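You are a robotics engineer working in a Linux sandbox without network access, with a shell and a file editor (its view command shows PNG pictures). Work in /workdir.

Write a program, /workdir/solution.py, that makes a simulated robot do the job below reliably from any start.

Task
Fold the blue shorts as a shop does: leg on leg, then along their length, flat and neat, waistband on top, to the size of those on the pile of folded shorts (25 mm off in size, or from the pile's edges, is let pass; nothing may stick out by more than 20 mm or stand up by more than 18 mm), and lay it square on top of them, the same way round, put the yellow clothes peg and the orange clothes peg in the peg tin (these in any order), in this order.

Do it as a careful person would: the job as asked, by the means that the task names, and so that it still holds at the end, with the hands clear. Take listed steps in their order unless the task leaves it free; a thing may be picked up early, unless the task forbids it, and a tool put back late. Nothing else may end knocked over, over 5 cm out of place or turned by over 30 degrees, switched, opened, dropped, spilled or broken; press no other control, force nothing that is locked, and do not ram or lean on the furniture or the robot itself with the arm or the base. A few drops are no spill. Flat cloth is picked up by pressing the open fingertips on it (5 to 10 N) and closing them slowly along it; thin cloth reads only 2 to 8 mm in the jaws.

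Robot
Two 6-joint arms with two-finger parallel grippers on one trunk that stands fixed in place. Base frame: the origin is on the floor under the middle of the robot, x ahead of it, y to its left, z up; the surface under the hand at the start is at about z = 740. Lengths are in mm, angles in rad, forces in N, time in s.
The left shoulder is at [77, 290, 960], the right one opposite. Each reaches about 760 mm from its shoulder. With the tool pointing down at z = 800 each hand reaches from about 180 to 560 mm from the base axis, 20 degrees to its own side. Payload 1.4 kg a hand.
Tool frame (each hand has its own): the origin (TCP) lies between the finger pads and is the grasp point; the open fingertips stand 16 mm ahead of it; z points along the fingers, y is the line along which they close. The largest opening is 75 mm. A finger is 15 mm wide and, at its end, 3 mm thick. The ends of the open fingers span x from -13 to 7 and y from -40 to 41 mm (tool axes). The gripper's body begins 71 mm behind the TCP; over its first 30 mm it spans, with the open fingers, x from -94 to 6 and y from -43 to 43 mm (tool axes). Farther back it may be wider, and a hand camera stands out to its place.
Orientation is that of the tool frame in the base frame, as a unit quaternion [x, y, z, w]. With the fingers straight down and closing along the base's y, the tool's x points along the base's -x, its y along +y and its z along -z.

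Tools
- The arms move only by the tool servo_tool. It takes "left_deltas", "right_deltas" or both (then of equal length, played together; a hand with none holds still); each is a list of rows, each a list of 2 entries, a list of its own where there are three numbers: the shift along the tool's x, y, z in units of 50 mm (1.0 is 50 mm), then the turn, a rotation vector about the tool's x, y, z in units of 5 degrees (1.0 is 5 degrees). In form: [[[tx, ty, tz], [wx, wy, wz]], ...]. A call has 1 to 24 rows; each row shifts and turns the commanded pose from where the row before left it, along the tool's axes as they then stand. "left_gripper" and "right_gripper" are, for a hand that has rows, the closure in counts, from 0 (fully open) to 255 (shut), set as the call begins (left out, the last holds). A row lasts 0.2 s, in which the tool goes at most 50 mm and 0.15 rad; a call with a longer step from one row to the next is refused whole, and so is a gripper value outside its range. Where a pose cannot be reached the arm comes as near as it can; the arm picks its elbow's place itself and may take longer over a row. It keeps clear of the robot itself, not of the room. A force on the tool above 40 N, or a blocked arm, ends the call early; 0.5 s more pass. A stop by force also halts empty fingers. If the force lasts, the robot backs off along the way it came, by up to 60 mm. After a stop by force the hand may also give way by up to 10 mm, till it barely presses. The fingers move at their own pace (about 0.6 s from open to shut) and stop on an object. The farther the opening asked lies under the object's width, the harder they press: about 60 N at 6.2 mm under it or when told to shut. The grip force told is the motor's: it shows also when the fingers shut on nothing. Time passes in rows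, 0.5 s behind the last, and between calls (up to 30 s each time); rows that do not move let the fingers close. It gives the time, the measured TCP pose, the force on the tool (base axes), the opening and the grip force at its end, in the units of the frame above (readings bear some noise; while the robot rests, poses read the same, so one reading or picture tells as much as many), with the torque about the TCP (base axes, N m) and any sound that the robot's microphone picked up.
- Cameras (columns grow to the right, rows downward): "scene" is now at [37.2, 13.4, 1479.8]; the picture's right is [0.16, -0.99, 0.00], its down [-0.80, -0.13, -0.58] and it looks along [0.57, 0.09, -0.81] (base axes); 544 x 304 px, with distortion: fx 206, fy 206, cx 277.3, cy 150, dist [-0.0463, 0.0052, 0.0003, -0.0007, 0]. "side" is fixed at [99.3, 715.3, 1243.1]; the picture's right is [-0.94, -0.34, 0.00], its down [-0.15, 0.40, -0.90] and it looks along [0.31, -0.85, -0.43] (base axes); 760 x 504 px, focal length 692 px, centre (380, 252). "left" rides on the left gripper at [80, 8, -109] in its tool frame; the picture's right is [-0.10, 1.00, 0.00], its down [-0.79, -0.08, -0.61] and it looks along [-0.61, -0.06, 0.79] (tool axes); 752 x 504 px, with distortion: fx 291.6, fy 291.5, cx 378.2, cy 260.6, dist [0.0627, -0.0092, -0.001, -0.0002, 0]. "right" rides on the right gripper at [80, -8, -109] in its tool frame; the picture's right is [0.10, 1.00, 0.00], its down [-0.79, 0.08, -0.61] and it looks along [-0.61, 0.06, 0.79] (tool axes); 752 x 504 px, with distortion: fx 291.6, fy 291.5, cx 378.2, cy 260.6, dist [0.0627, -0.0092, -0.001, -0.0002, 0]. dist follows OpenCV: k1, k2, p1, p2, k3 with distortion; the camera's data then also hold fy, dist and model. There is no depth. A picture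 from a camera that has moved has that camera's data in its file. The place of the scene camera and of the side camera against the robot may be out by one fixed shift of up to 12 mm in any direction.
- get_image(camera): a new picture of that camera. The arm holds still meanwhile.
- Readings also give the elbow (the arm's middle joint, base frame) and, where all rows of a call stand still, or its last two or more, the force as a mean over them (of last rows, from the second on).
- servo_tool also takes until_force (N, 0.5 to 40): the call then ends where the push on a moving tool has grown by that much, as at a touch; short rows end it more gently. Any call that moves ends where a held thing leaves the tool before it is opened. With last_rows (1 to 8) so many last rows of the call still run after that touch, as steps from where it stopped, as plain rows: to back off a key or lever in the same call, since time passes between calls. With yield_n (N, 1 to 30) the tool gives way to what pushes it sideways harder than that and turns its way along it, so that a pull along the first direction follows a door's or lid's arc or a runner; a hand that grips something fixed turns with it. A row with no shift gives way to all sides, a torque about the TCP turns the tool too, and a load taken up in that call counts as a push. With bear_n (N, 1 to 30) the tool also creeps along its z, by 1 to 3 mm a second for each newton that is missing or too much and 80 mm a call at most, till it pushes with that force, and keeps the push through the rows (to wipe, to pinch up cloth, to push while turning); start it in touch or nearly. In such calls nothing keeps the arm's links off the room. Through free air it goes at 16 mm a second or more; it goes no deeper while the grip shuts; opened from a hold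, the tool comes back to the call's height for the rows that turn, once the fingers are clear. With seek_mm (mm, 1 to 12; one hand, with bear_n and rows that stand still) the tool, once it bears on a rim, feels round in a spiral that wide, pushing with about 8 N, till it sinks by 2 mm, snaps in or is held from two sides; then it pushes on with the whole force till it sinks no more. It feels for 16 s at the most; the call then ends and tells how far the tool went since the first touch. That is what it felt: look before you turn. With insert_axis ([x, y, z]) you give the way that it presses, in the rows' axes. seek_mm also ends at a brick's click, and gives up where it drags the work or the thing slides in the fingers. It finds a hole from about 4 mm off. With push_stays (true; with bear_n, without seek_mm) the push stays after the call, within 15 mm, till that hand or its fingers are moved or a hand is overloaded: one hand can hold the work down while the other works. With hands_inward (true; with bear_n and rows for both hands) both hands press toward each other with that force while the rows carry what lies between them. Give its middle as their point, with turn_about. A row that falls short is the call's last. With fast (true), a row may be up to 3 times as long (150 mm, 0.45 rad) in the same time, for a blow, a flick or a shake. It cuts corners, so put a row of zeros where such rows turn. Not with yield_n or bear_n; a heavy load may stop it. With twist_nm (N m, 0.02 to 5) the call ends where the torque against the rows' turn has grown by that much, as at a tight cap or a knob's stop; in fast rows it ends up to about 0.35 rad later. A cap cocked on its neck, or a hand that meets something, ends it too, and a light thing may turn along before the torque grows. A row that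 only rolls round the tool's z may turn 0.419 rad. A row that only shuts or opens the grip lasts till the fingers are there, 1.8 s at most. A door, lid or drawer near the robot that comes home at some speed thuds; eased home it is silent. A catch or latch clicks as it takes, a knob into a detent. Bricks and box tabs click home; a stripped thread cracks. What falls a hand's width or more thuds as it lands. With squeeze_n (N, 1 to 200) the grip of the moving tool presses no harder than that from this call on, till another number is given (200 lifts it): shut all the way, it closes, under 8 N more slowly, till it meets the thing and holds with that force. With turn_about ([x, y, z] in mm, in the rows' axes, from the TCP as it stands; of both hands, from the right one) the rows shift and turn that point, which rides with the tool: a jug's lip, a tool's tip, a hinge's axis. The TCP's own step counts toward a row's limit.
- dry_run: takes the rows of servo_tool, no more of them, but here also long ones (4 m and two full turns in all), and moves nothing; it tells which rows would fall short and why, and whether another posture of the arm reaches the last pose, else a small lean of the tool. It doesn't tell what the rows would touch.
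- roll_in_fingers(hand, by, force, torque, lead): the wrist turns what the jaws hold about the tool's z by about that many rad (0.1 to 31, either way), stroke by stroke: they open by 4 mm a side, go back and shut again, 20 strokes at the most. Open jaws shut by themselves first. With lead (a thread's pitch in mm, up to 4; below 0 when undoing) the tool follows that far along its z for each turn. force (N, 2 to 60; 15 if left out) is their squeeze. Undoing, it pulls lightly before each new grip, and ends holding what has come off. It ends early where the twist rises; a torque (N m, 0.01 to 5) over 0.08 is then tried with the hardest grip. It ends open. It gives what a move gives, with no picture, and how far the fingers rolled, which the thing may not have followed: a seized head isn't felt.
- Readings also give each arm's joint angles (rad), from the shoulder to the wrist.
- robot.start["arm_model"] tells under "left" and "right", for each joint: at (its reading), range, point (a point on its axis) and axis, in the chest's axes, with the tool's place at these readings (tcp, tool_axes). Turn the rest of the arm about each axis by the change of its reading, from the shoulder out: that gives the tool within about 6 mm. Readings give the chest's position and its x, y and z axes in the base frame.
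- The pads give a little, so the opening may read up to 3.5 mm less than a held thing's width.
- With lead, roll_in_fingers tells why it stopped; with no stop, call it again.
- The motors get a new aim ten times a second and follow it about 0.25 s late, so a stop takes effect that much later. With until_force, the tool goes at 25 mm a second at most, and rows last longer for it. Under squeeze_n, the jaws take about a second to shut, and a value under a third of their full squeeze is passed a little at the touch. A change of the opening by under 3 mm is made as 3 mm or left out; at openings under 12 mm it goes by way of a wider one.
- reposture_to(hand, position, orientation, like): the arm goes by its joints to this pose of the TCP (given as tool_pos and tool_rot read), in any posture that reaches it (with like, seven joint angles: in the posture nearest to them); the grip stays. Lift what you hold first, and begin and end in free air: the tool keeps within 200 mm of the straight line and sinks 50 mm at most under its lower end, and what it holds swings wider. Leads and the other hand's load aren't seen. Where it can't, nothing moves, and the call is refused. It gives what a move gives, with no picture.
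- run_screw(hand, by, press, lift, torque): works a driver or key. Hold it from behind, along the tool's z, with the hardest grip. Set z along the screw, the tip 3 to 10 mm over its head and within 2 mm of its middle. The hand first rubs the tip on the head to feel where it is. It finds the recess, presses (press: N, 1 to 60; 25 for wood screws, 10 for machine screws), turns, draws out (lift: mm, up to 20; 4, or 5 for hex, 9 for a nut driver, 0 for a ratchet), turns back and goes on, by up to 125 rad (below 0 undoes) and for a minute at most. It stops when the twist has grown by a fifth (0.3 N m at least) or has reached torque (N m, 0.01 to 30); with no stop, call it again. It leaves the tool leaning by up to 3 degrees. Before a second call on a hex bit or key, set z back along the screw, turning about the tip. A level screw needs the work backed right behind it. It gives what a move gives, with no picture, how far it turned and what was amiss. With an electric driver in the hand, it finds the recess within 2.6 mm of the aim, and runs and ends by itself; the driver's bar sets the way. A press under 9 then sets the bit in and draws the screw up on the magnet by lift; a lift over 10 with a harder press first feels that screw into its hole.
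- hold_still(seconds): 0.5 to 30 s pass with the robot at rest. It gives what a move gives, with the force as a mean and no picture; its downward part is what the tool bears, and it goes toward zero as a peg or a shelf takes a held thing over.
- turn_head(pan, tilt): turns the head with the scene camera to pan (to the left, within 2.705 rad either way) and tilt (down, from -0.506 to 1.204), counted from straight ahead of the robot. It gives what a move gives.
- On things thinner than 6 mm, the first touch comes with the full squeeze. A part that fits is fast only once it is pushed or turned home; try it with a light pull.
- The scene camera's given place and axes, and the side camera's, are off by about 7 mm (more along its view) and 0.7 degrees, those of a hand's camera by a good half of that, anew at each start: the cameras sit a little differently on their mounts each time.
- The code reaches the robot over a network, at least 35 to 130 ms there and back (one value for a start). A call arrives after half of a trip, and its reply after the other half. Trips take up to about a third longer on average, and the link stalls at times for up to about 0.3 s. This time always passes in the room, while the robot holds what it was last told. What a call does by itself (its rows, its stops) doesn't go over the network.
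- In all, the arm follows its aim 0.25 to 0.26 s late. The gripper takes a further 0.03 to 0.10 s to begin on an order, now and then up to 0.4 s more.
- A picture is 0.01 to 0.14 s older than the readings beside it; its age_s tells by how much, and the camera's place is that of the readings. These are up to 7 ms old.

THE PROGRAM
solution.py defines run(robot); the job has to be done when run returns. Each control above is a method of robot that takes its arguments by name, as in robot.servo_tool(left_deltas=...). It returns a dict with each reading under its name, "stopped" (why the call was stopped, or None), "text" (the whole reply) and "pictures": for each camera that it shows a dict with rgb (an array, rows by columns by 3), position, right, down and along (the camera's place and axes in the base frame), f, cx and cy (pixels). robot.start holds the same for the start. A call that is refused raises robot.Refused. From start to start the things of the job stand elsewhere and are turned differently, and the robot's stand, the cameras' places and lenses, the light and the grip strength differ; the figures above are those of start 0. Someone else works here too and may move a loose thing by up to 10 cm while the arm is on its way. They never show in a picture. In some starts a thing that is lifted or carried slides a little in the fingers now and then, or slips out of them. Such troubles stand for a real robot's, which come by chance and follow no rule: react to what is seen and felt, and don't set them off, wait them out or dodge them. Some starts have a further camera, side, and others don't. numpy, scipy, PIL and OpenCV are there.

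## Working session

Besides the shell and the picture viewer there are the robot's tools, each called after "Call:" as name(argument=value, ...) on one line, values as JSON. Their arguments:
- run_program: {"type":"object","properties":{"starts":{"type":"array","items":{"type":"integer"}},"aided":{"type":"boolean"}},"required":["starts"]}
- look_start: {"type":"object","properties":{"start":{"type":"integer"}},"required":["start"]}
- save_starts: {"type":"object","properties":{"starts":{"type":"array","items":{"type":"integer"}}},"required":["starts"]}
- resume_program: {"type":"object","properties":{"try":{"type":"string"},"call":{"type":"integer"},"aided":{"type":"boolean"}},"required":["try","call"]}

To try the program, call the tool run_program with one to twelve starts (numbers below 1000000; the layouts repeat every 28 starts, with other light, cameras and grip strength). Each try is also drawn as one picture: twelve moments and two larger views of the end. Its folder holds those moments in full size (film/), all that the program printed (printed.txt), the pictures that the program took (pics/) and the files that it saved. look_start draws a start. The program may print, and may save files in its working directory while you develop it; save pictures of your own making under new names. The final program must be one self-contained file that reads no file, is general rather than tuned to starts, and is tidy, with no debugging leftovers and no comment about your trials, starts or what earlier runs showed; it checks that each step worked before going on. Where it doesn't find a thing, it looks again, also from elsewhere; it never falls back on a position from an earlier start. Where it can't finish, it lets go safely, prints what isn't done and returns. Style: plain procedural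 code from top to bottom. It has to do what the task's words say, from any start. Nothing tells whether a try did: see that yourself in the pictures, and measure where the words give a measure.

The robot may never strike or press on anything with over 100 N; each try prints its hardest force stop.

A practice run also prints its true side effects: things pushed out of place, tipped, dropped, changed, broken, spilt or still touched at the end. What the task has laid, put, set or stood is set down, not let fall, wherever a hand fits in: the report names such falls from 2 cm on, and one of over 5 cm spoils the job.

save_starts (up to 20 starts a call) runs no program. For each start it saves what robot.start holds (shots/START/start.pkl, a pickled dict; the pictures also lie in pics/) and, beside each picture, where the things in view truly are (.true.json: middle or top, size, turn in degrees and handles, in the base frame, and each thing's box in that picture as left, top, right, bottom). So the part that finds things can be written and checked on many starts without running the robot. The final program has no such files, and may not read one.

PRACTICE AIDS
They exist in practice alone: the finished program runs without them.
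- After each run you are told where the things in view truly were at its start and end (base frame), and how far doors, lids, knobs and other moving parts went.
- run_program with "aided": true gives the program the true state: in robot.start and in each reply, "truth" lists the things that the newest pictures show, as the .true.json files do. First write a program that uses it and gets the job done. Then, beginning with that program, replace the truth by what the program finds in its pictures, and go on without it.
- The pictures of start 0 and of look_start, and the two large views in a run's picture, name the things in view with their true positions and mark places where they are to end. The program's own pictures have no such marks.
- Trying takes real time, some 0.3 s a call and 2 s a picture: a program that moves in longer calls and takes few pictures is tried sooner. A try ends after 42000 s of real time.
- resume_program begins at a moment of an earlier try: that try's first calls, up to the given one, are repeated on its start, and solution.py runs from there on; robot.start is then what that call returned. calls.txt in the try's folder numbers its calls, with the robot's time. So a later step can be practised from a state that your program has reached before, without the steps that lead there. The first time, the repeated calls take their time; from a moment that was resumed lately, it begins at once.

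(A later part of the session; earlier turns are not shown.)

Call:
run_program(starts=[66,94,122,67,95,123,44,82,76,59,45,34], aided=true)

```text
start 66: the program ran to its end; ended at 121 s after 99 calls; force stops 0; side effects: none; picture: runs/016_start66/film.png
truly, at the start (base frame, mm): blue shorts middle [553.0, 160.0, 743.0], its own corners (two of the hem, then the upper outer ends) [[315.0, -157.0, 746.0], [315.0, 477.0, 746.0], [795.0, 358.0, 747.0], [794.0, -35.0, 750.0]], the middle of its top edge [795.0, 160.0, 743.0], 100% lying open; yellow clothes peg middle [377.0, -183.0, 748.0], turned 7.0 degrees; peg tin top [443.0, -288.0, 744.0], turned -108.0 degrees; orange clothes peg middle [320.0, -256.0, 748.0], turned 3.0 degrees; peg tin middle [443.0, -288.0, 765.0], turned -108.0 degrees; red stopper middle [443.0, -545.0, 785.0], turned -90.0 degrees; green stopper middle [495.0, -545.0, 785.0], turned -90.0 degrees; folded red shorts middle [683.0, -305.0, 764.0], turned -87.0 degrees; folded beige shorts middle [677.0, -300.0, 748.0], turned -89.0 degrees; mustard lid middle [556.0, -545.0, 774.0], turned -90.0 degrees; cruet post middle [615.0, -545.0, 806.0], turned -90.0 degrees; mustard pot middle [435.0, -655.0, 762.0], turned -90.0 degrees
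truly, at the end (base frame, mm): blue shorts middle [650.0, -276.0, 781.0], its own corners (two of the hem, then the upper outer ends) [[689.0, -421.0, 773.0], [649.0, -402.0, 773.0], [813.0, -297.0, 797.0], [826.0, -293.0, 774.0]], the middle of its top edge [791.0, -116.0, 779.0], 32% lying open; yellow clothes peg middle [377.0, -183.0, 748.0], turned 7.0 degrees; peg tin top [443.0, -288.0, 744.0], turned -108.0 degrees; orange clothes peg middle [320.0, -256.0, 748.0], turned 3.0 degrees; red stopper middle [443.0, -545.0, 785.0], turned -90.0 degrees; mustard pot middle [435.0, -655.0, 762.0], turned -90.0 degrees; green stopper middle [495.0, -545.0, 785.0], turned -90.0 degrees; blue liner middle [435.0, -735.0, 767.0], turned -90.0 degrees; mustard lid middle [556.0, -545.0, 774.0], turned -90.0 degrees; peg tin middle [443.0, -288.0, 765.0], turned -108.0 degrees

start 94: the program ran to its end; ended at 59 s after 52 calls; force stops 0; side effects: line shorts is still touched; picture: runs/016_start94/film.png
truly, at the start (base frame, mm): blue shorts middle [553.0, 160.0, 743.0], its own corners (two of the hem, then the upper outer ends) [[315.0, -157.0, 746.0], [315.0, 477.0, 746.0], [795.0, 358.0, 747.0], [794.0, -35.0, 750.0]], the middle of its top edge [795.0, 160.0, 743.0], 100% lying open; yellow clothes peg middle [377.0, -183.0, 748.0], turned 7.0 degrees; peg tin top [443.0, -288.0, 744.0], turned -108.0 degrees; orange clothes peg middle [320.0, -256.0, 748.0], turned 3.0 degrees; peg tin middle [443.0, -288.0, 765.0], turned -108.0 degrees; red stopper middle [443.0, -545.0, 785.0], turned -90.0 degrees; green stopper middle [495.0, -545.0, 785.0], turned -90.0 degrees; folded red shorts middle [683.0, -305.0, 764.0], turned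 -87.0 degrees; folded beige shorts middle [677.0, -300.0, 748.0], turned -89.0 degrees; mustard lid middle [556.0, -545.0, 774.0], turned -90.0 degrees
truly, at the end (base frame, mm): blue shorts middle [620.0, -290.0, 1047.0], its own corners (two of the hem, then the upper outer ends) [[559.0, -462.0, 967.0], [538.0, -416.0, 974.0], [728.0, -333.0, 935.0], [705.0, -352.0, 904.0]], the middle of its top edge [743.0, -178.0, 940.0], 19% lying open; yellow clothes peg middle [380.0, -191.0, 748.0], turned 1.0 degrees; peg tin top [443.0, -288.0, 744.0], turned -108.0 degrees; orange clothes peg middle [320.0, -256.0, 748.0], turned 3.0 degrees; cruet post middle [615.0, -545.0, 806.0], turned -90.0 degrees; green stopper middle [495.0, -545.0, 785.0], turned -90.0 degrees; mustard lid middle [556.0, -545.0, 774.0], turned -90.0 degrees; red stopper middle [443.0, -545.0, 785.0], turned -90.0 degrees; peg tin middle [443.0, -288.0, 765.0], turned -108.0 degrees; folded red shorts middle [683.0, -305.0, 764.0], turned -87.0 degrees; folded beige shorts middle [677.0, -300.0, 748.0], turned -89.0 degrees

start 122: the program ran to its end; ended at 129 s after 113 calls; force stops 0; side effects: none; picture: runs/016_start122/film.png
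truly, at the start (base frame, mm): blue shorts middle [553.0, 160.0, 743.0], its own corners (two of the hem, then the upper outer ends) [[315.0, -157.0, 746.0], [315.0, 477.0, 746.0], [795.0, 358.0, 747.0], [794.0, -35.0, 750.0]], the middle of its top edge [795.0, 160.0, 743.0], 100% lying open; yellow clothes peg middle [377.0, -183.0, 748.0], turned 7.0 degrees; peg tin top [443.0, -288.0, 744.0], turned -108.0 degrees; orange clothes peg middle [320.0, -256.0, 748.0], turned 3.0 degrees; peg tin middle [443.0, -288.0, 765.0], turned -108.0 degrees; red stopper middle [443.0, -545.0, 785.0], turned -90.0 degrees; green stopper middle [495.0, -545.0, 785.0], turned -90.0 degrees; folded red shorts middle [683.0, -305.0, 764.0], turned -87.0 degrees; folded beige shorts middle [677.0, -300.0, 748.0], turned -89.0 degrees; mustard lid middle [556.0, -545.0, 774.0], turned -90.0 degrees
truly, at the end (base frame, mm): blue shorts middle [681.0, -222.0, 785.0], its own corners (two of the hem, then the upper outer ends) [[647.0, -176.0, 773.0], [646.0, -420.0, 774.0], [831.0, -327.0, 782.0], [716.0, -76.0, 744.0]], the middle of its top edge [823.0, -145.0, 772.0], 36% lying open; yellow clothes peg middle [377.0, -183.0, 748.0], turned 7.0 degrees; peg tin top [442.0, -288.0, 744.0], turned -108.0 degrees; orange clothes peg middle [320.0, -256.0, 748.0], turned 3.0 degrees; red stopper middle [443.0, -545.0, 785.0], turned -90.0 degrees; mustard pot middle [435.0, -655.0, 762.0], turned -90.0 degrees; green stopper middle [495.0, -545.0, 785.0], turned -90.0 degrees; blue liner middle [435.0, -735.0, 767.0], turned -90.0 degrees; mustard lid middle [556.0, -545.0, 774.0], turned -90.0 degrees; peg tin middle [442.0, -288.0, 765.0], turned -108.0 degrees

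start 67: the program ran to its end; ended at 59 s after 51 calls; force stops 0; side effects: line shorts is still touched; picture: runs/016_start67/film.png
truly, at the start (base frame, mm): blue shorts middle [553.0, 160.0, 743.0], its own corners (two of the hem, then the upper outer ends) [[315.0, -157.0, 746.0], [315.0, 477.0, 746.0], [795.0, 358.0, 747.0], [794.0, -35.0, 750.0]], the middle of its top edge [795.0, 160.0, 743.0], 100% lying open; yellow clothes peg middle [382.0, -192.0, 748.0], turned -15.0 degrees; peg tin top [405.0, -388.0, 744.0], turned -102.0 degrees; orange clothes peg middle [402.0, -269.0, 748.0], turned 25.0 degrees; peg tin middle [405.0, -388.0, 765.0], turned -102.0 degrees; red stopper middle [443.0, -545.0, 785.0], turned -90.0 degrees; green stopper middle [495.0, -545.0, 785.0], turned -90.0 degrees; folded red shorts middle [659.0, -338.0, 764.0], turned -93.0 degrees; mustard lid middle [556.0, -545.0, 774.0], turned -90.0 degrees; folded beige shorts middle [653.0, -332.0, 748.0], turned -95.0 degrees; cruet post middle [615.0, -545.0, 806.0], turned -90.0 degrees; mustard pot middle [435.0, -655.0, 762.0], turned -90.0 degrees
truly, at the end (base frame, mm): blue shorts middle [612.0, -336.0, 1017.0], its own corners (two of the hem, then the upper outer ends) [[531.0, -485.0, 963.0], [511.0, -451.0, 967.0], [703.0, -419.0, 916.0], [671.0, -407.0, 869.0]], the middle of its top edge [725.0, -242.0, 891.0], 18% lying open; yellow clothes peg middle [382.0, -192.0, 748.0], turned -15.0 degrees; peg tin top [405.0, -388.0, 744.0], turned -102.0 degrees; orange clothes peg middle [402.0, -269.0, 748.0], turned 25.0 degrees; cruet post middle [615.0, -545.0, 806.0], turned -90.0 degrees; green stopper middle [495.0, -545.0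, 785.0], turned -90.0 degrees; mustard lid middle [556.0, -545.0, 774.0], turned -90.0 degrees; folded red shorts middle [659.0, -338.0, 764.0], turned -93.0 degrees; red stopper middle [443.0, -545.0, 785.0], turned -90.0 degrees; folded beige shorts middle [653.0, -332.0, 748.0], turned -95.0 degrees; peg tin middle [405.0, -388.0, 765.0], turned -102.0 degrees; mustard pot middle [435.0, -655.0, 762.0], turned -90.0 degrees

start 95: the program ran to its end; ended at 63 s after 52 calls; force stops 0; side effects: line shorts is still touched; picture: runs/016_start95/film.png
truly, at the start (base frame, mm): blue shorts middle [553.0, 160.0, 743.0], its own corners (two of the hem, then the upper outer ends) [[315.0, -157.0, 746.0], [315.0, 477.0, 746.0], [795.0, 358.0, 747.0], [794.0, -35.0, 750.0]], the middle of its top edge [795.0, 160.0, 743.0], 100% lying open; yellow clothes peg middle [382.0, -192.0, 748.0], turned -15.0 degrees; peg tin top [405.0, -388.0, 744.0], turned -102.0 degrees; orange clothes peg middle [402.0, -269.0, 748.0], turned 25.0 degrees; peg tin middle [405.0, -388.0, 765.0], turned -102.0 degrees; red stopper middle [443.0, -545.0, 785.0], turned -90.0 degrees; folded red shorts middle [659.0, -338.0, 764.0], turned -93.0 degrees; folded beige shorts middle [653.0, -332.0, 748.0], turned -95.0 degrees; green stopper middle [495.0, -545.0, 785.0], turned -90.0 degrees; mustard lid middle [556.0, -545.0, 774.0], turned -90.0 degrees
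truly, at the end (base frame, mm): blue shorts middle [621.0, -342.0, 1016.0], its own corners (two of the hem, then the upper outer ends) [[596.0, -510.0, 961.0], [577.0, -494.0, 950.0], [715.0, -433.0, 939.0], [711.0, -415.0, 906.0]], the middle of its top edge [763.0, -259.0, 929.0], 19% lying open; yellow clothes peg middle [382.0, -192.0, 748.0], turned -15.0 degrees; peg tin top [405.0, -388.0, 744.0], turned -102.0 degrees; orange clothes peg middle [402.0, -269.0, 748.0], turned 25.0 degrees; cruet post middle [615.0, -545.0, 806.0], turned -90.0 degrees; folded red shorts middle [659.0, -338.0, 764.0], turned -93.0 degrees; mustard lid middle [556.0, -545.0, 774.0], turned -90.0 degrees; green stopper middle [495.0, -545.0, 785.0], turned -90.0 degrees; folded beige shorts middle [653.0, -332.0, 748.0], turned -95.0 degrees; red stopper middle [443.0, -545.0, 785.0], turned -90.0 degrees; peg tin middle [405.0, -388.0, 765.0], turned -102.0 degrees

start 123: the program ran to its end; ended at 133 s after 99 calls; force stops 0; side effects: none; picture: runs/016_start123/film.png
truly, at the start (base frame, mm): blue shorts middle [553.0, 160.0, 743.0], its own corners (two of the hem, then the upper outer ends) [[315.0, -157.0, 746.0], [315.0, 477.0, 746.0], [795.0, 358.0, 747.0], [794.0, -35.0, 750.0]], the middle of its top edge [795.0, 160.0, 743.0], 100% lying open; yellow clothes peg middle [382.0, -192.0, 748.0], turned -15.0 degrees; peg tin top [405.0, -388.0, 744.0], turned -102.0 degrees; orange clothes peg middle [402.0, -269.0, 748.0], turned 25.0 degrees; peg tin middle [405.0, -388.0, 765.0], turned -102.0 degrees; red stopper middle [443.0, -545.0, 785.0], turned -90.0 degrees; folded red shorts middle [659.0, -338.0, 764.0], turned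 -93.0 degrees; folded beige shorts middle [653.0, -332.0, 748.0], turned -95.0 degrees; green stopper middle [495.0, -545.0, 785.0], turned -90.0 degrees; mustard lid middle [556.0, -545.0, 774.0], turned -90.0 degrees
truly, at the end (base frame, mm): blue shorts middle [643.0, -333.0, 783.0], its own corners (two of the hem, then the upper outer ends) [[662.0, -496.0, 769.0], [603.0, -464.0, 773.0], [783.0, -404.0, 795.0], [801.0, -393.0, 756.0]], the middle of its top edge [803.0, -215.0, 785.0], 30% lying open; yellow clothes peg middle [382.0, -192.0, 748.0], turned -15.0 degrees; peg tin top [405.0, -388.0, 744.0], turned -102.0 degrees; orange clothes peg middle [402.0, -269.0, 748.0], turned 25.0 degrees; red stopper middle [443.0, -545.0, 785.0], turned -90.0 degrees; peg tin middle [405.0, -388.0, 765.0], turned -102.0 degrees; green stopper middle [495.0, -545.0, 785.0], turned -90.0 degrees; mustard pot middle [435.0, -655.0, 762.0], turned -90.0 degrees; blue liner middle [435.0, -735.0, 767.0], turned -90.0 degrees; mustard lid middle [556.0, -545.0, 774.0], turned -90.0 degrees; cruet post middle [615.0, -545.0, 806.0], turned -90.0 degrees

start 44: the program ran to its end; ended at 123 s after 98 calls; force stops 0; side effects: none; picture: runs/016_start44/film.png
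truly, at the start (base frame, mm): blue shorts middle [553.0, 210.0, 743.0], its own corners (two of the hem, then the upper outer ends) [[315.0, -107.0, 746.0], [315.0, 527.0, 746.0], [795.0, 408.0, 747.0], [794.0, 15.0, 750.0]], the middle of its top edge [795.0, 210.0, 743.0], 100% lying open; yellow clothes peg middle [346.0, -133.0, 748.0], turned -8.0 degrees; peg tin top [423.0, -335.0, 744.0], turned -122.0 degrees; orange clothes peg middle [451.0, -217.0, 748.0], turned 26.0 degrees; peg tin middle [423.0, -335.0, 765.0], turned -122.0 degrees; red stopper middle [443.0, -495.0, 785.0], turned -90.0 degrees; green stopper middle [495.0, -495.0, 785.0], turned -90.0 degrees
truly, at the end (base frame, mm): blue shorts middle [666.0, -248.0, 782.0], its own corners (two of the hem, then the upper outer ends) [[702.0, -424.0, 773.0], [679.0, -376.0, 773.0], [814.0, -307.0, 785.0], [825.0, -318.0, 767.0]], the middle of its top edge [825.0, -126.0, 781.0], 31% lying open; yellow clothes peg middle [346.0, -133.0, 748.0], turned -8.0 degrees; peg tin top [423.0, -335.0, 744.0], turned -122.0 degrees; orange clothes peg middle [451.0, -217.0, 748.0], turned 26.0 degrees; red stopper middle [443.0, -495.0, 785.0], turned -90.0 degrees; mustard pot middle [435.0, -605.0, 762.0], turned -90.0 degrees; green stopper middle [495.0, -495.0, 785.0], turned -90.0 degrees; peg tin middle [423.0, -335.0, 765.0], turned -122.0 degrees; blue liner middle [435.0, -685.0, 767.0], turned -90.0 degrees; mustard lid middle [556.0, -495.0, 774.0], turned -90.0 degrees; cruet post middle [615.0, -495.0, 806.0], turned -90.0 degrees; gallery plate middle [575.0, -632.0, 748.0], turned -90.0 degrees

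start 82: the program ran to its end; ended at 124 s after 99 calls; force stops 0; side effects: none; picture: runs/016_start82/film.png
truly, at the start (base frame, mm): blue shorts middle [553.0, 160.0, 743.0], its own corners (two of the hem, then the upper outer ends) [[315.0, -157.0, 746.0], [315.0, 477.0, 746.0], [795.0, 358.0, 747.0], [794.0, -35.0, 750.0]], the middle of its top edge [795.0, 160.0, 743.0], 100% lying open; yellow clothes peg middle [354.0, -192.0, 748.0], turned 18.0 degrees; peg tin top [383.0, -371.0, 744.0], turned -91.0 degrees; orange clothes peg middle [316.0, -262.0, 748.0], turned -164.0 degrees; peg tin middle [383.0, -371.0, 765.0], turned -91.0 degrees; folded red shorts middle [614.0, -321.0, 764.0], turned -91.0 degrees; folded beige shorts middle [608.0, -315.0, 748.0], turned -93.0 degrees; red stopper middle [443.0, -545.0, 785.0], turned -90.0 degrees; green stopper middle [495.0, -545.0, 785.0], turned -90.0 degrees; mustard lid middle [556.0, -545.0, 774.0], turned -90.0 degrees
truly, at the end (base frame, mm): blue shorts middle [607.0, -312.0, 782.0], its own corners (two of the hem, then the upper outer ends) [[643.0, -468.0, 774.0], [583.0, -443.0, 773.0], [760.0, -364.0, 793.0], [768.0, -374.0, 751.0]], the middle of its top edge [775.0, -192.0, 778.0], 32% lying open; yellow clothes peg middle [354.0, -193.0, 748.0], turned 16.0 degrees; peg tin top [383.0, -371.0, 744.0], turned -91.0 degrees; orange clothes peg middle [316.0, -262.0, 748.0], turned -164.0 degrees; red stopper middle [443.0, -545.0, 785.0], turned -90.0 degrees; peg tin middle [383.0, -371.0, 765.0], turned -91.0 degrees; green stopper middle [495.0, -545.0, 785.0], turned -90.0 degrees; mustard pot middle [435.0, -655.0, 762.0], turned -90.0 degrees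; blue liner middle [435.0, -735.0, 767.0], turned -90.0 degrees; mustard lid middle [556.0, -545.0, 774.0], turned -90.0 degrees; cruet post middle [615.0, -545.0, 806.0], turned -90.0 degrees

start 76: the program ran to its end; ended at 117 s after 99 calls; force stops 0; side effects: none; picture: runs/016_start76/film.png
truly, at the start (base frame, mm): blue shorts middle [503.0, 260.0, 743.0], its own corners (two of the hem, then the upper outer ends) [[265.0, -57.0, 746.0], [265.0, 577.0, 746.0], [745.0, 458.0, 747.0], [744.0, 65.0, 750.0]], the middle of its top edge [745.0, 260.0, 743.0], 100% lying open; yellow clothes peg middle [321.0, -96.0, 748.0], turned 6.0 degrees; peg tin top [335.0, -281.0, 744.0], turned -58.0 degrees; orange clothes peg middle [406.0, -152.0, 748.0], turned -1.0 degrees; peg tin middle [335.0, -281.0, 765.0], turned -58.0 degrees; red stopper middle [393.0, -445.0, 785.0], turned -90.0 degrees; green stopper middle [445.0, -445.0, 785.0], turned -90.0 degrees; folded red shorts middle [662.0, -234.0, 764.0], turned -95.0 degrees; folded beige shorts middle [656.0, -228.0, 748.0], turned -97.0 degrees; mustard lid middle [506.0, -445.0, 774.0], turned -90.0 degrees
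truly, at the end (base frame, mm): blue shorts middle [653.0, -224.0, 782.0], its own corners (two of the hem, then the upper outer ends) [[688.0, -410.0, 770.0], [680.0, -398.0, 772.0], [787.0, -307.0, 787.0], [803.0, -299.0, 773.0]], the middle of its top edge [822.0, -121.0, 794.0], 30% lying open; yellow clothes peg middle [321.0, -96.0, 748.0], turned 6.0 degrees; peg tin top [335.0, -281.0, 744.0], turned -58.0 degrees; orange clothes peg middle [406.0, -152.0, 748.0], turned -1.0 degrees; red stopper middle [393.0, -445.0, 785.0], turned -90.0 degrees; mustard pot middle [385.0, -555.0, 762.0], turned -90.0 degrees; blue liner middle [385.0, -635.0, 767.0], turned -90.0 degrees; green stopper middle [445.0, -445.0, 785.0], turned -90.0 degrees; peg tin middle [335.0, -281.0, 765.0], turned -58.0 degrees; mustard lid middle [506.0, -445.0, 774.0], turned -90.0 degrees; cruet post middle [565.0, -445.0, 806.0], turned -90.0 degrees; gallery plate middle [525.0, -582.0, 748.0], turned -90.0 degrees

start 59: the program ran to its end; ended at 118 s after 99 calls; force stops 0; side effects: none; picture: runs/016_start59/film.png
truly, at the start (base frame, mm): blue shorts middle [503.0, 210.0, 743.0], its own corners (two of the hem, then the upper outer ends) [[265.0, -107.0, 746.0], [265.0, 527.0, 746.0], [745.0, 408.0, 747.0], [744.0, 15.0, 750.0]], the middle of its top edge [745.0, 210.0, 743.0], 100% lying open; yellow clothes peg middle [245.0, -189.0, 748.0], turned 70.0 degrees; peg tin top [403.0, -329.0, 744.0], turned -86.0 degrees; orange clothes peg middle [386.0, -197.0, 748.0], turned 7.0 degrees; peg tin middle [403.0, -329.0, 765.0], turned -86.0 degrees; red stopper middle [393.0, -495.0, 785.0], turned -90.0 degrees; green stopper middle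 [445.0, -495.0, 785.0], turned -90.0 degrees; mustard lid middle [506.0, -495.0, 774.0], turned -90.0 degrees; folded red shorts middle [640.0, -256.0, 764.0], turned -87.0 degrees; folded beige shorts middle [633.0, -250.0, 748.0], turned -90.0 degrees; cruet post middle [565.0, -495.0, 806.0], turned -90.0 degrees; mustard pot middle [385.0, -605.0, 762.0], turned -90.0 degrees
truly, at the end (base frame, mm): blue shorts middle [638.0, -246.0, 781.0], its own corners (two of the hem, then the upper outer ends) [[691.0, -425.0, 772.0], [674.0, -393.0, 776.0], [796.0, -291.0, 782.0], [790.0, -280.0, 750.0]], the middle of its top edge [780.0, -103.0, 781.0], 31% lying open; yellow clothes peg middle [245.0, -189.0, 748.0], turned 70.0 degrees; peg tin top [403.0, -329.0, 744.0], turned -86.0 degrees; orange clothes peg middle [386.0, -197.0, 748.0], turned 7.0 degrees; red stopper middle [393.0, -495.0, 785.0], turned -90.0 degrees; green stopper middle [445.0, -495.0, 785.0], turned -90.0 degrees; mustard pot middle [385.0, -605.0, 762.0], turned -90.0 degrees; blue liner middle [385.0, -685.0, 767.0], turned -90.0 degrees; peg tin middle [403.0, -329.0, 765.0], turned -86.0 degrees; mustard lid middle [506.0, -495.0, 774.0], turned -90.0 degrees; cruet post middle [565.0, -495.0, 806.0], turned -90.0 degrees; gallery plate middle [525.0, -632.0, 748.0], turned -90.0 degrees

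start 45: the program ran to its end; ended at 125 s after 99 calls; force stops 0; side effects: none; picture: runs/016_start45/film.png
truly, at the start (base frame, mm): blue shorts middle [503.0, 210.0, 743.0], its own corners (two of the hem, then the upper outer ends) [[265.0, -107.0, 746.0], [265.0, 527.0, 746.0], [745.0, 408.0, 747.0], [744.0, 15.0, 750.0]], the middle of its top edge [745.0, 210.0, 743.0], 100% lying open; yellow clothes peg middle [293.0, -154.0, 748.0], turned 13.0 degrees; peg tin top [338.0, -357.0, 744.0], turned -105.0 degrees; orange clothes peg middle [361.0, -244.0, 748.0], turned -18.0 degrees; peg tin middle [338.0, -357.0, 765.0], turned -105.0 degrees; red stopper middle [393.0, -495.0, 785.0], turned -90.0 degrees; folded red shorts middle [622.0, -278.0, 764.0], turned -87.0 degrees; folded beige shorts middle [616.0, -273.0, 748.0], turned -90.0 degrees; green stopper middle [445.0, -495.0, 785.0], turned -90.0 degrees
truly, at the end (base frame, mm): blue shorts middle [609.0, -264.0, 781.0], its own corners (two of the hem, then the upper outer ends) [[697.0, -420.0, 771.0], [633.0, -396.0, 773.0], [756.0, -319.0, 795.0], [769.0, -303.0, 763.0]], the middle of its top edge [752.0, -126.0, 784.0], 31% lying open; yellow clothes peg middle [293.0, -154.0, 748.0], turned 13.0 degrees; peg tin top [338.0, -357.0, 744.0], turned -105.0 degrees; orange clothes peg middle [361.0, -244.0, 748.0], turned -18.0 degrees; red stopper middle [393.0, -495.0, 785.0], turned -90.0 degrees; mustard pot middle [385.0, -605.0, 762.0], turned -90.0 degrees; green stopper middle [445.0, -495.0, 785.0], turned -90.0 degrees; peg tin middle [338.0, -357.0, 765.0], turned -105.0 degrees; blue liner middle [385.0, -685.0, 767.0], turned -90.0 degrees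; mustard lid middle [506.0, -495.0, 774.0], turned -90.0 degrees; cruet post middle [565.0, -495.0, 806.0], turned -90.0 degrees; gallery plate middle [525.0, -632.0, 748.0], turned -90.0 degrees

start 34: the program ran to its end; ended at 62 s after 52 calls; force stops 0; side effects: line shorts is still touched; picture: runs/016_start34/film.png
truly, at the start (base frame, mm): blue shorts middle [553.0, 210.0, 743.0], its own corners (two of the hem, then the upper outer ends) [[315.0, -107.0, 746.0], [315.0, 527.0, 746.0], [795.0, 408.0, 747.0], [794.0, 15.0, 750.0]], the middle of its top edge [795.0, 210.0, 743.0], 100% lying open; yellow clothes peg middle [296.0, -163.0, 748.0], turned 95.0 degrees; peg tin top [358.0, -329.0, 744.0], turned -77.0 degrees; orange clothes peg middle [389.0, -164.0, 748.0], turned 31.0 degrees; peg tin middle [358.0, -329.0, 765.0], turned -77.0 degrees; red stopper middle [443.0, -495.0, 785.0], turned -90.0 degrees; folded red shorts middle [622.0, -274.0, 764.0], turned -87.0 degrees; folded beige shorts middle [615.0, -268.0, 748.0], turned -90.0 degrees; green stopper middle [495.0, -495.0, 785.0], turned -90.0 degrees
truly, at the end (base frame, mm): blue shorts middle [627.0, -256.0, 1038.0], its own corners (two of the hem, then the upper outer ends) [[616.0, -413.0, 944.0], [573.0, -408.0, 950.0], [723.0, -314.0, 930.0], [719.0, -310.0, 906.0]], the middle of its top edge [747.0, -139.0, 945.0], 18% lying open; yellow clothes peg middle [296.0, -163.0, 748.0], turned 95.0 degrees; peg tin top [358.0, -329.0, 744.0], turned -77.0 degrees; orange clothes peg middle [389.0, -164.0, 748.0], turned 31.0 degrees; cruet post middle [615.0, -495.0, 806.0], turned -90.0 degrees; mustard lid middle [556.0, -495.0,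 774.0], turned -90.0 degrees; green stopper middle [495.0, -495.0, 785.0], turned -90.0 degrees; folded red shorts middle [622.0, -274.0, 764.0], turned -87.0 degrees; red stopper middle [443.0, -495.0, 785.0], turned -90.0 degrees; folded beige shorts middle [615.0, -268.0, 748.0], turned -90.0 degrees; peg tin middle [358.0, -329.0, 765.0], turned -77.0 degrees
```

```bash
cd /workdir/runs; tail -5 016_start94/log.txt | cut -c1-200; for s in 66 94 122 67 95 123 44 82 76 59 45 34; do echo "=== $s"; grep -A5 '^EAR' 016_start$s/log.txt | grep -v '^down\|^swept'| sed -E 's/(\]), \[[0-9]{3}, -?[0-9]+, 7[0-9]+\], \[4.*/\1/' | cut -c1-90 | tr '\n' ' '; grep '^swept' 016_start$s/log.txt | cut -c12-; done
```

```text
  File "solution.py", line 914, in fold_onto_pile
    _rep('%.2f age %.2f %s'%(r['time_s']-t0,r['pictures']['scene'].get('age_s',-1),_hands(pile)[0]),pile)
                             ~^^^^^^^^^^
KeyError: 'time_s'

=== 66
EAR 0     held top 775.0 [[-9, -330, 743], [61, -305, 760]     open top 768.0 [[-8, -330, 743], [55, -311, 758]     ear top 771.0 [[-11, -330, 742], [14, -303, 771] | l [ 316 -146  748] d=[ 9  0 -4] Fz=-0 w=30.4
=== 94
EAR 0     held top 770.0 [[-14, -343, 743], [54, -298, 770]     open top 768.0 [[-13, -343, 743], [61, -303, 765]     ear top 777.0 [[-23, -342, 743], [11, -310, 777] | l [ 326 -150  751] d=[16 -4  2] Fz=2 w=30.0
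=== 122
EAR 0     held top 769.0 [[8, -333, 743], [68, -319, 744]     open top 769.0 [[11, -335, 743], [66, -317, 752]     ear top 771.0 [[-20, -332, 742], [12, -309, 768] | l [ 304 -146  752] d=[18 -2  4] Fz=2 w=29.8
=== 67
EAR 0     held top 776.0 [[7, -324, 742], [75, -317, 754]     open top 768.0 [[7, -324, 743], [78, -313, 758]     ear top 771.0 [[5, -323, 743], [30, -308, 770] | l [ 291 -137  747] d=[ 7  6 -6] Fz=1 w=30.4
=== 95
EAR 0     held top 769.0 [[4, -326, 743], [73, -322, 750]     open top 769.0 [[5, -326, 742], [78, -325, 756]     ear top 775.0 [[-24, -321, 742], [7, -323, 775] | l [ 299 -130  747] d=[14  4 -4] Fz=0 w=29.6
=== 123
EAR 0     held top 769.0 [[-8, -334, 743], [57, -323, 752]     open top 769.0 [[-7, -335, 743], [65, -319, 748]     ear top 775.0 [[-14, -334, 743], [30, -321, 772] | l [ 309 -129  749] d=[14  0  0] Fz=2 w=30.2
=== 44
EAR 0     held top 771.0 [[-8, -327, 742], [56, -319, 750]     open top 769.0 [[-8, -327, 743], [54, -317, 758]     ear top 770.0 [[-12, -326, 743], [14, -300, 764] | l [312 -84 747] d=[ 6  7 -7] Fz=-0 w=29.8
=== 82
EAR 0     held top 771.0 [[-3, -339, 743], [67, -319, 744]     open top 772.0 [[5, -341, 743], [71, -326, 748]     ear top 773.0 [[-25, -340, 742], [11, -327, 773] | l [ 314 -143  754] d=[21 -1  5] Fz=2 w=29.8
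=== 76
EAR 0     held top 780.0 [[-14, -325, 743], [45, -326, 748]     open top 768.0 [[-12, -326, 743], [50, -315, 751]     ear top 769.0 [[-18, -322, 742], [12, -310, 768] | l [276 -37 750] d=[10  1 -2] Fz=1 w=29.8
=== 59
EAR 0     held top 776.0 [[-1, -332, 743], [56, -328, 750]     open top 768.0 [[-1, -332, 743], [60, -319, 756]     ear top 769.0 [[-20, -326, 742], [15, -314, 767] | l [260 -80 749] d=[12  5 -1] Fz=0 w=29.6
=== 45
EAR 0     held top 774.0 [[-4, -332, 743], [52, -326, 751]     open top 768.0 [[-4, -332, 743], [62, -310, 755]     ear top 768.0 [[-21, -329, 742], [18, -310, 761] | l [260 -73 750] d=[12  8 -2] Fz=1 w=29.9
=== 34
EAR 0     held top 773.0 [[5, -311, 743], [68, -307, 746]     open top 768.0 [[6, -311, 742], [69, -308, 747]     ear top 771.0 [[-20, -309, 742], [24, -306, 767] | l [ 308 -107  753] d=[18  0  6] Fz=3 w=29.8
```

```bash
cd /workdir/runs; for s in 66 123 44 82 76 59 45 122; do echo "=== $s"; sed -n '/^pinch.*| r/,$p' 016_start$s/log.txt | grep -v '^sag\|^Not\|^end\|^hang\|grips' | sed -E 's/np.float64//g; s/ +/ /g' | awk '/^THROW/{printf "\n%s", $0; next} /^ us/{printf " dt%s", $NF; next} /^ \[\[/{printf " %s", $0; next} /LAND/{sub(/ LAND/,""); printf "%s\n      ", $0; next} {print}' | sed -E 's/, /,/g; /^$/d' | cut -c1-200; done
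```

```text
=== 66
pinch t=52 | l [508 123 744] d=[19 -5 20] Fz=5 w=6.4 | r [510 -92 749] d=[ 1 4 25] Fz=7 w=8.0
far 120
THROW A dt0.70  [[81,-33,835],[86,-240,843]] [6.4,6.8] top 860.0 [[127,-307,774],[90,-274,773],[302,-186,759],[300,-186,742],[312,-2,765]]
        [[28,-28,810],[31,-236,816]] [6.0,6.8] NEAR top 833.0 [[138,-312,774],[92,-277,773],[282,-168,787],[294,-171,766],[271,13,795]]
THROW B dt0.80  [[70,-27,849],[77,-237,860]] [6.0,6.4] top 875.0 [[105,-303,773],[85,-264,773],[303,-185,765],[310,-189,745],[307,-7,773]]
        [[24,-19,809],[23,-235,823]] [5.2,6.4] NEAR top 841.0 [[108,-307,773],[85,-264,773],[274,-172,790],[292,-177,770],[271,8,791]]
THROW C dt0.70  [[97,-28,864],[98,-233,853]] [5.2,6.4] top 869.0 [[125,-287,773],[99,-248,773],[312,-174,765],[286,-155,741],[317,2,750]]
        [[29,-23,822],[30,-230,816]] [5.2,6.4] NEAR top 831.0 [[125,-287,773],[98,-248,773],[284,-161,794],[286,-156,759],[274,19,782]]
THROW D dt0.80  [[93,-27,865],[97,-230,853]] [5.2,6.4] top 867.0 [[122,-269,773],[94,-238,773],[306,-159,767],[294,-148,741],[300,25,750]]
        [[30,-22,821],[31,-229,809]] [4.8,6.4] NEAR top 824.0 [[122,-269,773],[94,-239,773],[285,-155,790],[289,-148,759],[274,29,770]]
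  [[11,-34,816],[10,-245,793]] [4.8,6.4] REP top 800.0 [[139,-274,773],[100,-253,773],[269,-157,797],[282,-154,774],[257,25,779]]
((276.0),(262.0),(169.0),(24.0),(-293.0))
 pile [None,None]
press t=108 | r [ 702 -276 784] d=[-9 4 0] Fz=2 w=50.4
slid t=109 | r [ 750 -275 800] d=[ 5 3 16] Fz=2 w=50.4
 REP top 800.0 [[139,-274,773],[100,-253,773],[269,-157,797],[282,-154,774],[257,25,779]]
((276.0),(262.0),(169.0),(24.0),(-293.0))
 pile [None,None]
press t=117 | r [ 681 -317 793] d=[-1 -1 9] Fz=2 w=50.4
slid t=118 | r [ 680 -345 787] d=[-5 0 3] Fz=1 w=50.4
 REP top 800.0 [[139,-274,773],[100,-253,773],[269,-157,797],[282,-154,774],[257,25,779]]
((276.0),(262.0),(169.0),(24.0),(-293.0))
 pile [None,None]
=== 123
pinch t=53 | l [506 107 749] d=[15 -8 25] Fz=7 w=6.6 | r [ 497 -105 750] d=[10 1 26] Fz=8 w=7.2
far 88
THROW CStopped: stopped in row 9 (left hand): the arm was blocked; the commanded pose is now the measured one
 dt1.10  [[65,-23,833],[59,-244,857]] [5.1,6.6] top 867.0 [[149,-323,758],[107,-311,763],[279,-228,796],[232,-195,773],[307,-48,768]]
        [[24,-32,820],[16,-243,812]] [5.1,6.6] NEAR top 821.0 [[149,-323,759],[108,-311,763],[275,-219,799],[232,-195,773],[287,-37,781]]
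Stopped: stopped in row 9 (left hand): the arm was blocked; the commanded pose is now the measured one
THROW D dt0.70  [[62,-25,861],[66,-235,851]] [5.0,6.4] top 864.0 [[154,-309,772],[118,-293,773],[282,-204,772],[199,-158,778],[274,-17,776]]
        [[24,-22,811],[22,-237,801]] [4.8,4.6] NEAR top 817.0 [[153,-309,772],[118,-293,773],[280,-199,778],[199,-158,778],[274,-16,776]]
Stopped: stopped in row 9 (left hand): the arm was blocked; the commanded pose is now the measured one
THROW AStopped: stopped in row 4 (left hand): the arm was blocked; the commanded pose is now the measured one
Stopped: stopped in row 4 (left hand): the arm was blocked; the commanded pose is now the measured one
Stopped: stopped in row 6 (left hand): the arm was blocked; the commanded pose is now the measured one
 dt0.60  [[53,-28,844],[59,-243,868]] [4.6,4.5] top 881.0 [[160,-328,760],[103,-307,773],[277,-233,765],[179,-169,778],[309,-48,773]]
        [[26,-30,824],[27,-244,832]] [4.6,4.5] NEAR top 840.0 [[159,-328,760],[103,-306,773],[274,-221,780],[179,-169,778],[286,-33,779]]
Stopped: stopped in row 9 (left hand): the arm was blocked; the commanded pose is now the measured one
THROW BStopped: stopped in row 3 (left hand): the arm was blocked; the commanded pose is now the measured one
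Stopped: stopped in row 5 (left hand): the arm was blocked; the commanded pose is now the measured one
 dt0.70  [[43,-27,839],[46,-238,868]] [4.3,4.5] top 883.0 [[155,-308,770],[97,-282,773],[284,-227,783],[280,-205,743],[307,-38,784]]
        [[30,-31,855],[28,-239,834]] [4.3,4.3] NEAR top 845.0 [[158,-310,769],[97,-282,773],[277,-219,792],[287,-203,749],[289,-29,784]]
  [[15,-31,811],[15,-243,805]] [4.3,4.3] REP top 818.0 [[150,-316,769],[90,-287,773],[266,-216,796],[284,-205,756],[276,-28,785]]
((274.0),(272.0),(166.0),(-32.0),(-308.0))
 pile [None,None]
press t=120 | r [ 674 -312 811] d=[11 7 27] Fz=2 w=50.2
slid t=121 | r [ 711 -316 810] d=[13 5 26] Fz=1 w=50.2
 REP top 818.0 [[150,-316,769],[90,-287,773],[266,-217,795],[284,-205,756],[276,-28,785]]
((274.0),(272.0),(166.0),(-32.0),(-308.0))
 pile [None,None]
press t=129 | r [ 644 -352 808] d=[11 4 24] Fz=2 w=50.2
slid t=130 | r [ 641 -386 806] d=[10 0 22] Fz=3 w=50.2
 REP top 818.0 [[150,-316,769],[90,-287,773],[266,-217,795],[284,-205,756],[276,-28,785]]
((274.0),(272.0),(166.0),(-32.0),(-308.0))
 pile [None,None]
=== 44
pinch t=53 | l [509 168 745] d=[14 -8 21] Fz=4 w=6.2 | r [495 -50 746] d=[ 1 7 22] Fz=8 w=6.4
far 120
THROW D dt0.70  [[97,-33,856],[99,-241,860]] [5.8,6.0] top 877.0 [[160,-315,773],[143,-273,773],[322,-211,752],[313,-227,742],[326,-35,741]]
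        [[30,-30,812],[28,-245,816]] [5.8,5.6] NEAR top 830.0 [[161,-319,774],[142,-274,774],[300,-194,776],[299,-212,754],[298,-19,777]]
THROW A dt0.70  [[86,-33,826],[91,-246,846]] [5.6,5.6] top 859.0 [[202,-325,752],[169,-279,773],[335,-215,753],[336,-231,746],[346,-38,742]]
        [[30,-33,811],[31,-248,818]] [5.6,5.6] NEAR top 831.0 [[190,-328,766],[159,-281,773],[302,-196,774],[302,-212,748],[300,-20,776]]
THROW BStopped: stopped in row 3 (left hand): the arm was blocked; the commanded pose is now the measured one
Stopped: stopped in row 7 (left hand): the arm was blocked; the commanded pose is now the measured one
 dt0.60  [[74,-28,843],[80,-239,865]] [4.8,5.4] top 878.0 [[204,-322,756],[160,-260,773],[331,-204,756],[337,-214,745],[330,-22,745]]
        [[28,-29,826],[33,-242,838]] [4.8,5.2] NEAR top 850.0 [[186,-324,769],[151,-266,774],[296,-196,780],[303,-207,754],[296,-16,779]]
THROW C dt0.60  [[97,-26,865],[102,-236,868]] [4.4,5.0] top 880.0 [[204,-318,760],[159,-263,773],[329,-204,755],[335,-215,744],[342,-24,743]]
        [[31,-27,828],[35,-240,823]] [4.2,4.8] NEAR top 836.0 [[198,-315,771],[157,-263,774],[304,-186,774],[309,-197,746],[300,-7,778]]
  [[15,-28,809],[7,-246,788]] [4.2,4.8] REP top 805.0 [[180,-317,773],[155,-270,773],[284,-195,786],[298,-205,768],[288,-13,782]]
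((288.0),(286.0),(194.0),(-10.0),(-308.0))
 pile [None,None]
press t=109 | r [ 692 -239 814] d=[14 5 30] Fz=4 w=49.8
slid t=111 | r [ 724 -240 810] d=[11 6 26] Fz=2 w=49.8
 REP top 804.0 [[180,-318,773],[155,-270,773],[286,-194,785],[298,-205,767],[288,-13,780]]
((288.0),(286.0),(194.0),(-8.0),(-308.0))
 pile [None,None]
press t=118 | r [ 661 -277 807] d=[ 7 7 23] Fz=2 w=49.8
slid t=120 | r [ 664 -312 809] d=[12 2 25] Fz=2 w=49.8
 REP top 804.0 [[180,-317,773],[155,-270,773],[286,-194,785],[298,-205,767],[288,-13,781]]
((288.0),(286.0),(194.0),(-8.0),(-308.0))
 pile [None,None]
=== 82
pinch t=54 | l [488 104 749] d=[ 12 -12 25] Fz=7 w=5.4 | r [ 486 -111 748] d=[10 5 24] Fz=10 w=6.7
far 120
THROW C dt0.80  [[95,-26,843],[97,-242,863]] [4.8,6.1] top 871.0 [[150,-309,773],[112,-283,774],[323,-213,747],[181,-158,773],[323,-48,741]]
        [[31,-30,817],[32,-240,825]] [4.8,5.8] NEAR top 836.0 [[151,-311,773],[108,-287,773],[295,-190,778],[181,-158,773],[304,-21,766]]
THROW D dt0.60  [[93,-27,871],[97,-234,848]] [4.8,5.8] top 863.0 [[176,-281,773],[129,-263,774],[313,-183,748],[203,-143,774],[332,-17,742]]
        [[30,-23,818],[33,-231,811]] [4.5,5.8] NEAR top 823.0 [[176,-282,774],[123,-266,773],[296,-172,774],[201,-143,773],[308,-3,771]]
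THROW A dt0.70  [[85,-32,827],[86,-240,847]] [4.5,5.4] top 859.0 [[161,-303,773],[112,-273,773],[327,-212,750],[189,-168,774],[316,-42,741]]
        [[35,-33,809],[32,-240,822]] [4.5,5.4] NEAR top 831.0 [[163,-303,774],[111,-279,773],[297,-193,774],[189,-167,775],[304,-27,760]]
THROW B dt1.10  [[73,-28,853],[74,-234,872]] [4.5,4.8] top 880.0 [[167,-299,773],[109,-269,774],[323,-209,763],[320,-221,741],[340,-35,743]]
        [[27,-21,815],[22,-234,830]] [4.5,4.5] NEAR top 842.0 [[166,-299,774],[109,-270,773],[291,-192,792],[294,-205,743],[310,-24,770]]
  [[11,-33,811],[11,-249,799]] [4.5,4.5] REP top 803.0 [[171,-304,774],[110,-280,773],[286,-198,794],[294,-208,751],[298,-26,778]]
((290.0),(288.0),(178.0),(-19.0),(-308.0))
 pile [None,None]
press t=111 | r [ 630 -301 801] d=[ 3 4 17] Fz=3 w=49.6
slid t=112 | r [ 667 -301 799] d=[ 5 4 15] Fz=1 w=49.6
 REP top 803.0 [[171,-304,774],[110,-280,773],[286,-198,793],[294,-208,751],[298,-26,778]]
((290.0),(288.0),(180.0),(-19.0),(-308.0))
 pile [None,None]
press t=120 | r [ 605 -337 800] d=[ 4 5 16] Fz=1 w=49.6
slid t=121 | r [ 602 -371 796] d=[ 2 0 12] Fz=1 w=49.6
 REP top 802.0 [[171,-304,774],[110,-281,773],[286,-198,793],[294,-208,751],[298,-26,778]]
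((290.0),(288.0),(178.0),(-19.0),(-308.0))
 pile [None,None]
=== 76
pinch t=50 | l [461 225 748] d=[18 -4 24] Fz=8 w=7.0 | r [450 10 749] d=[ 7 8 25] Fz=8 w=6.6
far 120
THROW B dt0.60  [[69,-28,836],[73,-245,837]] [6.4,6.0] top 854.0 [[221,-327,764],[188,-305,773],[312,-217,762],[322,-209,743],[326,-34,771]]
        [[23,-27,813],[25,-247,806]] [6.2,5.4] NEAR top 830.0 [[196,-329,766],[188,-306,773],[276,-218,788],[294,-212,771],[289,-34,796]]
THROW C dt0.60  [[93,-23,866],[98,-238,859]] [6.1,5.3] top 874.0 [[204,-320,766],[176,-300,773],[305,-215,762],[310,-206,742],[325,-28,757]]
        [[26,-23,822],[28,-241,820]] [6.0,5.2] NEAR top 841.0 [[196,-324,768],[176,-300,773],[278,-212,788],[296,-205,770],[290,-26,796]]
THROW D dt0.60  [[92,-27,866],[94,-238,847]] [5.0,5.2] top 872.0 [[210,-314,762],[192,-294,773],[309,-203,761],[316,-191,742],[321,-15,760]]
        [[28,-23,817],[30,-241,809]] [5.0,5.2] NEAR top 831.0 [[202,-319,767],[190,-294,774],[283,-210,786],[299,-198,766],[295,-23,796]]
THROW A dt0.50  [[84,-33,839],[85,-245,848]] [4.9,5.0] top 863.0 [[214,-334,757],[200,-316,768],[311,-229,758],[320,-218,742],[337,-42,756]]
        [[30,-31,813],[30,-248,819]] [4.8,5.0] NEAR top 840.0 [[198,-334,766],[187,-322,773],[282,-223,786],[299,-213,761],[298,-39,795]]
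  [[15,-26,800],[7,-245,789]] [4.9,5.0] REP top 809.0 [[180,-331,770],[171,-320,772],[265,-219,790],[285,-209,775],[289,-32,795]]
((284.0),(284.0),(192.0),(-24.0),(-317.0))
 pile [None,None]
press t=105 | r [ 678 -198 801] d=[-1 8 17] Fz=4 w=50.0
slid t=106 | r [ 720 -203 803] d=[ 5 7 19] Fz=2 w=50.2
 REP top 807.0 [[180,-331,770],[171,-320,772],[269,-218,788],[285,-209,774],[289,-30,792]]
((284.0),(284.0),(192.0),(-24.0),(-317.0))
 pile [None,None]
press t=113 | r [ 652 -238 800] d=[ 3 6 16] Fz=3 w=50.2
slid t=114 | r [ 656 -255 797] d=[ 9 20 13] Fz=4 w=49.9
 REP top 807.0 [[180,-331,770],[171,-320,772],[270,-220,787],[285,-210,773],[289,-31,794]]
((284.0),(284.0),(192.0),(-24.0),(-317.0))
 pile [None,None]
=== 59
pinch t=51 | l [453 165 743] d=[14 -6 19] Fz=7 w=6.5 | r [432 -49 742] d=[ 2 5 18] Fz=8 w=5.7
far 120
THROW D dt0.50  [[97,-32,865],[96,-241,857]] [5.7,5.2] top 880.0 [[196,-327,766],[141,-294,774],[327,-211,756],[336,-207,743],[334,-20,748]]
        [[31,-26,817],[28,-240,819]] [5.7,5.2] NEAR top 835.0 [[189,-325,769],[137,-295,773],[304,-201,772],[310,-199,746],[304,-13,784]]
THROW A dt0.60  [[82,-30,832],[90,-244,849]] [5.5,4.7] top 863.0 [[219,-325,747],[169,-304,773],[335,-215,744],[256,-169,778],[342,-26,748]]
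        [[31,-31,812],[31,-243,820]] [5.2,4.7] NEAR top 833.0 [[194,-332,763],[149,-293,773],[306,-205,786],[253,-157,774],[303,-15,786]]
THROW B dt0.50  [[69,-23,858],[72,-241,865]] [5.2,4.4] top 880.0 [[204,-330,754],[162,-292,773],[325,-209,757],[331,-196,742],[329,-17,762]]
        [[25,-19,815],[28,-238,836]] [4.9,4.2] NEAR top 851.0 [[191,-329,769],[149,-286,773],[299,-199,779],[297,-183,743],[298,-7,787]]
THROW C dt0.50  [[103,-21,857],[98,-237,850]] [4.9,3.4] top 867.0 [[214,-313,748],[181,-287,773],[343,-207,762],[334,-173,741],[355,-17,747]]
        [[31,-23,825],[30,-236,811]] [4.7,3.4] NEAR top 826.0 [[203,-321,768],[181,-287,773],[307,-195,776],[307,-178,742],[304,-4,785]]
  [[15,-26,812],[6,-245,784]] [4.7,3.4] REP top 800.0 [[181,-329,772],[166,-297,776],[282,-208,786],[288,-191,752],[286,-15,786]]
((284.0),(280.0),(188.0),(-22.0),(-316.0))
 pile [None,None]
press t=105 | r [ 649 -230 804] d=[ 6 7 20] Fz=3 w=50.2
slid t=106 | r [ 683 -229 803] d=[ 5 7 19] Fz=2 w=50.2
 REP top 805.0 [[181,-329,772],[166,-297,776],[293,-200,783],[288,-190,750],[287,-12,780]]
((286.0),(286.0),(188.0),(-20.0),(-316.0))
 pile [None,None]
press t=114 | r [ 627 -273 802] d=[ 5 7 18] Fz=3 w=50.2
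slid t=115 | r [ 628 -304 802] d=[ 5 5 18] Fz=2 w=50.2
 REP top 805.0 [[181,-329,772],[166,-297,776],[293,-201,782],[288,-190,750],[287,-13,781]]
((286.0),(286.0),(190.0),(-20.0),(-316.0))
 pile [None,None]
=== 45
pinch t=54 | l [449 168 745] d=[10 -6 21] Fz=6 w=7.9 | r [433 -46 743] d=[ 2 7 19] Fz=8 w=6.8
far 120
THROW A dt0.70  [[85,-32,853],[82,-241,842]] [6.8,5.1] top 865.0 [[224,-303,741],[166,-297,773],[319,-216,758],[330,-217,744],[331,-28,752]]
        [[27,-24,808],[31,-240,818]] [6.8,4.8] NEAR top 837.0 [[211,-310,765],[154,-293,773],[290,-203,785],[303,-206,760],[294,-15,784]]
THROW B dt0.60  [[74,-26,855],[72,-234,855]] [6.6,4.6] top 879.0 [[220,-306,752],[180,-295,773],[314,-213,761],[327,-211,744],[324,-24,758]]
        [[27,-17,811],[27,-234,831]] [6.6,4.4] NEAR top 851.0 [[209,-309,771],[175,-301,773],[282,-208,786],[301,-207,767],[295,-17,786]]
THROW C dt0.60  [[92,-22,857],[98,-236,848]] [6.4,4.4] top 868.0 [[237,-287,751],[167,-281,774],[311,-207,753],[259,-148,780],[327,-21,744]]
        [[30,-23,821],[29,-236,812]] [6.4,4.2] NEAR top 833.0 [[221,-294,768],[163,-280,773],[295,-197,795],[255,-148,773],[295,-8,784]]
THROW D dt0.60  [[91,-26,866],[92,-234,843]] [6.4,4.0] top 865.0 [[234,-285,753],[162,-272,774],[315,-198,761],[282,-142,756],[321,-6,751]]
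        [[28,-19,814],[29,-233,806]] [6.2,3.7] NEAR top 828.0 [[226,-289,766],[160,-271,773],[295,-192,787],[292,-170,746],[295,1,787]]
  [[10,-29,808],[10,-249,789]] [6.2,3.7] REP top 803.0 [[206,-304,770],[144,-276,773],[271,-206,795],[284,-191,763],[276,-15,787]]
((286.0),(280.0),(206.0),(-18.0),(-300.0))
 pile [None,None]
press t=111 | r [ 631 -254 800] d=[ 3 4 16] Fz=3 w=49.7
slid t=112 | r [ 669 -251 798] d=[ 6 5 14] Fz=1 w=49.7
 REP top 803.0 [[206,-304,770],[144,-276,773],[271,-206,795],[284,-191,763],[277,-13,784]]
((286.0),(280.0),(206.0),(-18.0),(-300.0))
 pile [None,None]
press t=120 | r [ 604 -292 798] d=[ 2 4 14] Fz=2 w=49.7
slid t=121 | r [ 606 -328 797] d=[ 2 -1 13] Fz=2 w=49.7
 REP top 803.0 [[206,-304,771],[144,-276,773],[271,-206,795],[284,-191,763],[277,-13,784]]
((286.0),(280.0),(204.0),(-18.0),(-300.0))
 pile [None,None]
=== 122
pinch t=62 | l [491 108 747] d=[16 -8 23] Fz=7 w=7.9 | r [ 480 -106 743] d=[ 6 5 19] Fz=5 w=5.1
far 84
THROW C dt0.70  [[65,-33,842],[54,-237,839]] [6.1,3.1] top 863.0 [[18,-28,775],[60,-277,778],[181,-103,773],[173,70,746],[271,6,768]]
        [[25,-35,819],[15,-239,796]] [6.1,3.1] NEAR top 835.0 [[18,-28,776],[60,-277,776],[181,-104,774],[173,70,746],[269,11,776]]
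THROW D dt0.70  [[51,-26,866],[58,-240,837]] [6.0,3.1] top 868.0 [[98,-68,774],[88,-264,777],[224,-106,773],[147,-2,773],[273,14,777]]
        [[19,-30,836],[19,-238,788]] [6.0,3.0] NEAR top 837.0 [[98,-68,773],[88,-265,774],[224,-107,773],[147,-2,773],[270,13,780]]
THROW A dt0.60  [[48,-32,847],[56,-236,856]] [5.8,2.9] top 881.0 [[112,-58,773],[68,-274,780],[245,-146,773],[196,72,746],[304,-23,757]]
        [[23,-27,815],[22,-235,812]] [5.8,2.9] NEAR top 835.0 [[112,-58,773],[67,-275,777],[245,-146,773],[196,72,746],[292,-13,772]]
THROW B dt0.70  [[38,-36,853],[47,-237,837]] [5.7,2.9] top 862.0 [[110,-23,773],[96,-266,774],[292,-186,767],[185,73,744],[296,-2,760]]
        [[26,-30,832],[23,-237,801]] [5.7,2.9] NEAR top 835.0 [[110,-23,773],[96,-266,773],[293,-183,772],[185,73,744],[295,-3,764]]
  [[14,-33,809],[9,-243,784]] [5.7,2.9] REP top 828.0 [[110,-27,773],[96,-271,774],[286,-187,782],[184,69,744],[287,-6,773]]
((278.0),(264.0),(220.0),(74.0),(-243.0))
 pile [None,None]
press t=116 | r [ 691 -278 786] d=[-8 7 2] Fz=2 w=49.9
slid t=117 | r [ 737 -277 797] d=[ 3 6 13] Fz=1 w=49.9
 REP top 828.0 [[110,-27,773],[96,-271,774],[286,-188,782],[184,69,744],[287,-6,772]]
((276.0),(264.0),(220.0),(74.0),(-243.0))
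 pile [None,None]
press t=125 | r [ 671 -323 795] d=[-1 -1 11] Fz=2 w=49.9
slid t=126 | r [ 670 -351 790] d=[-4 0 6] Fz=2 w=49.9
 REP top 828.0 [[110,-27,773],[96,-271,774],[286,-188,782],[184,69,744],[287,-6,772]]
((276.0),(264.0),(220.0),(74.0),(-243.0))
 pile [None,None]
```

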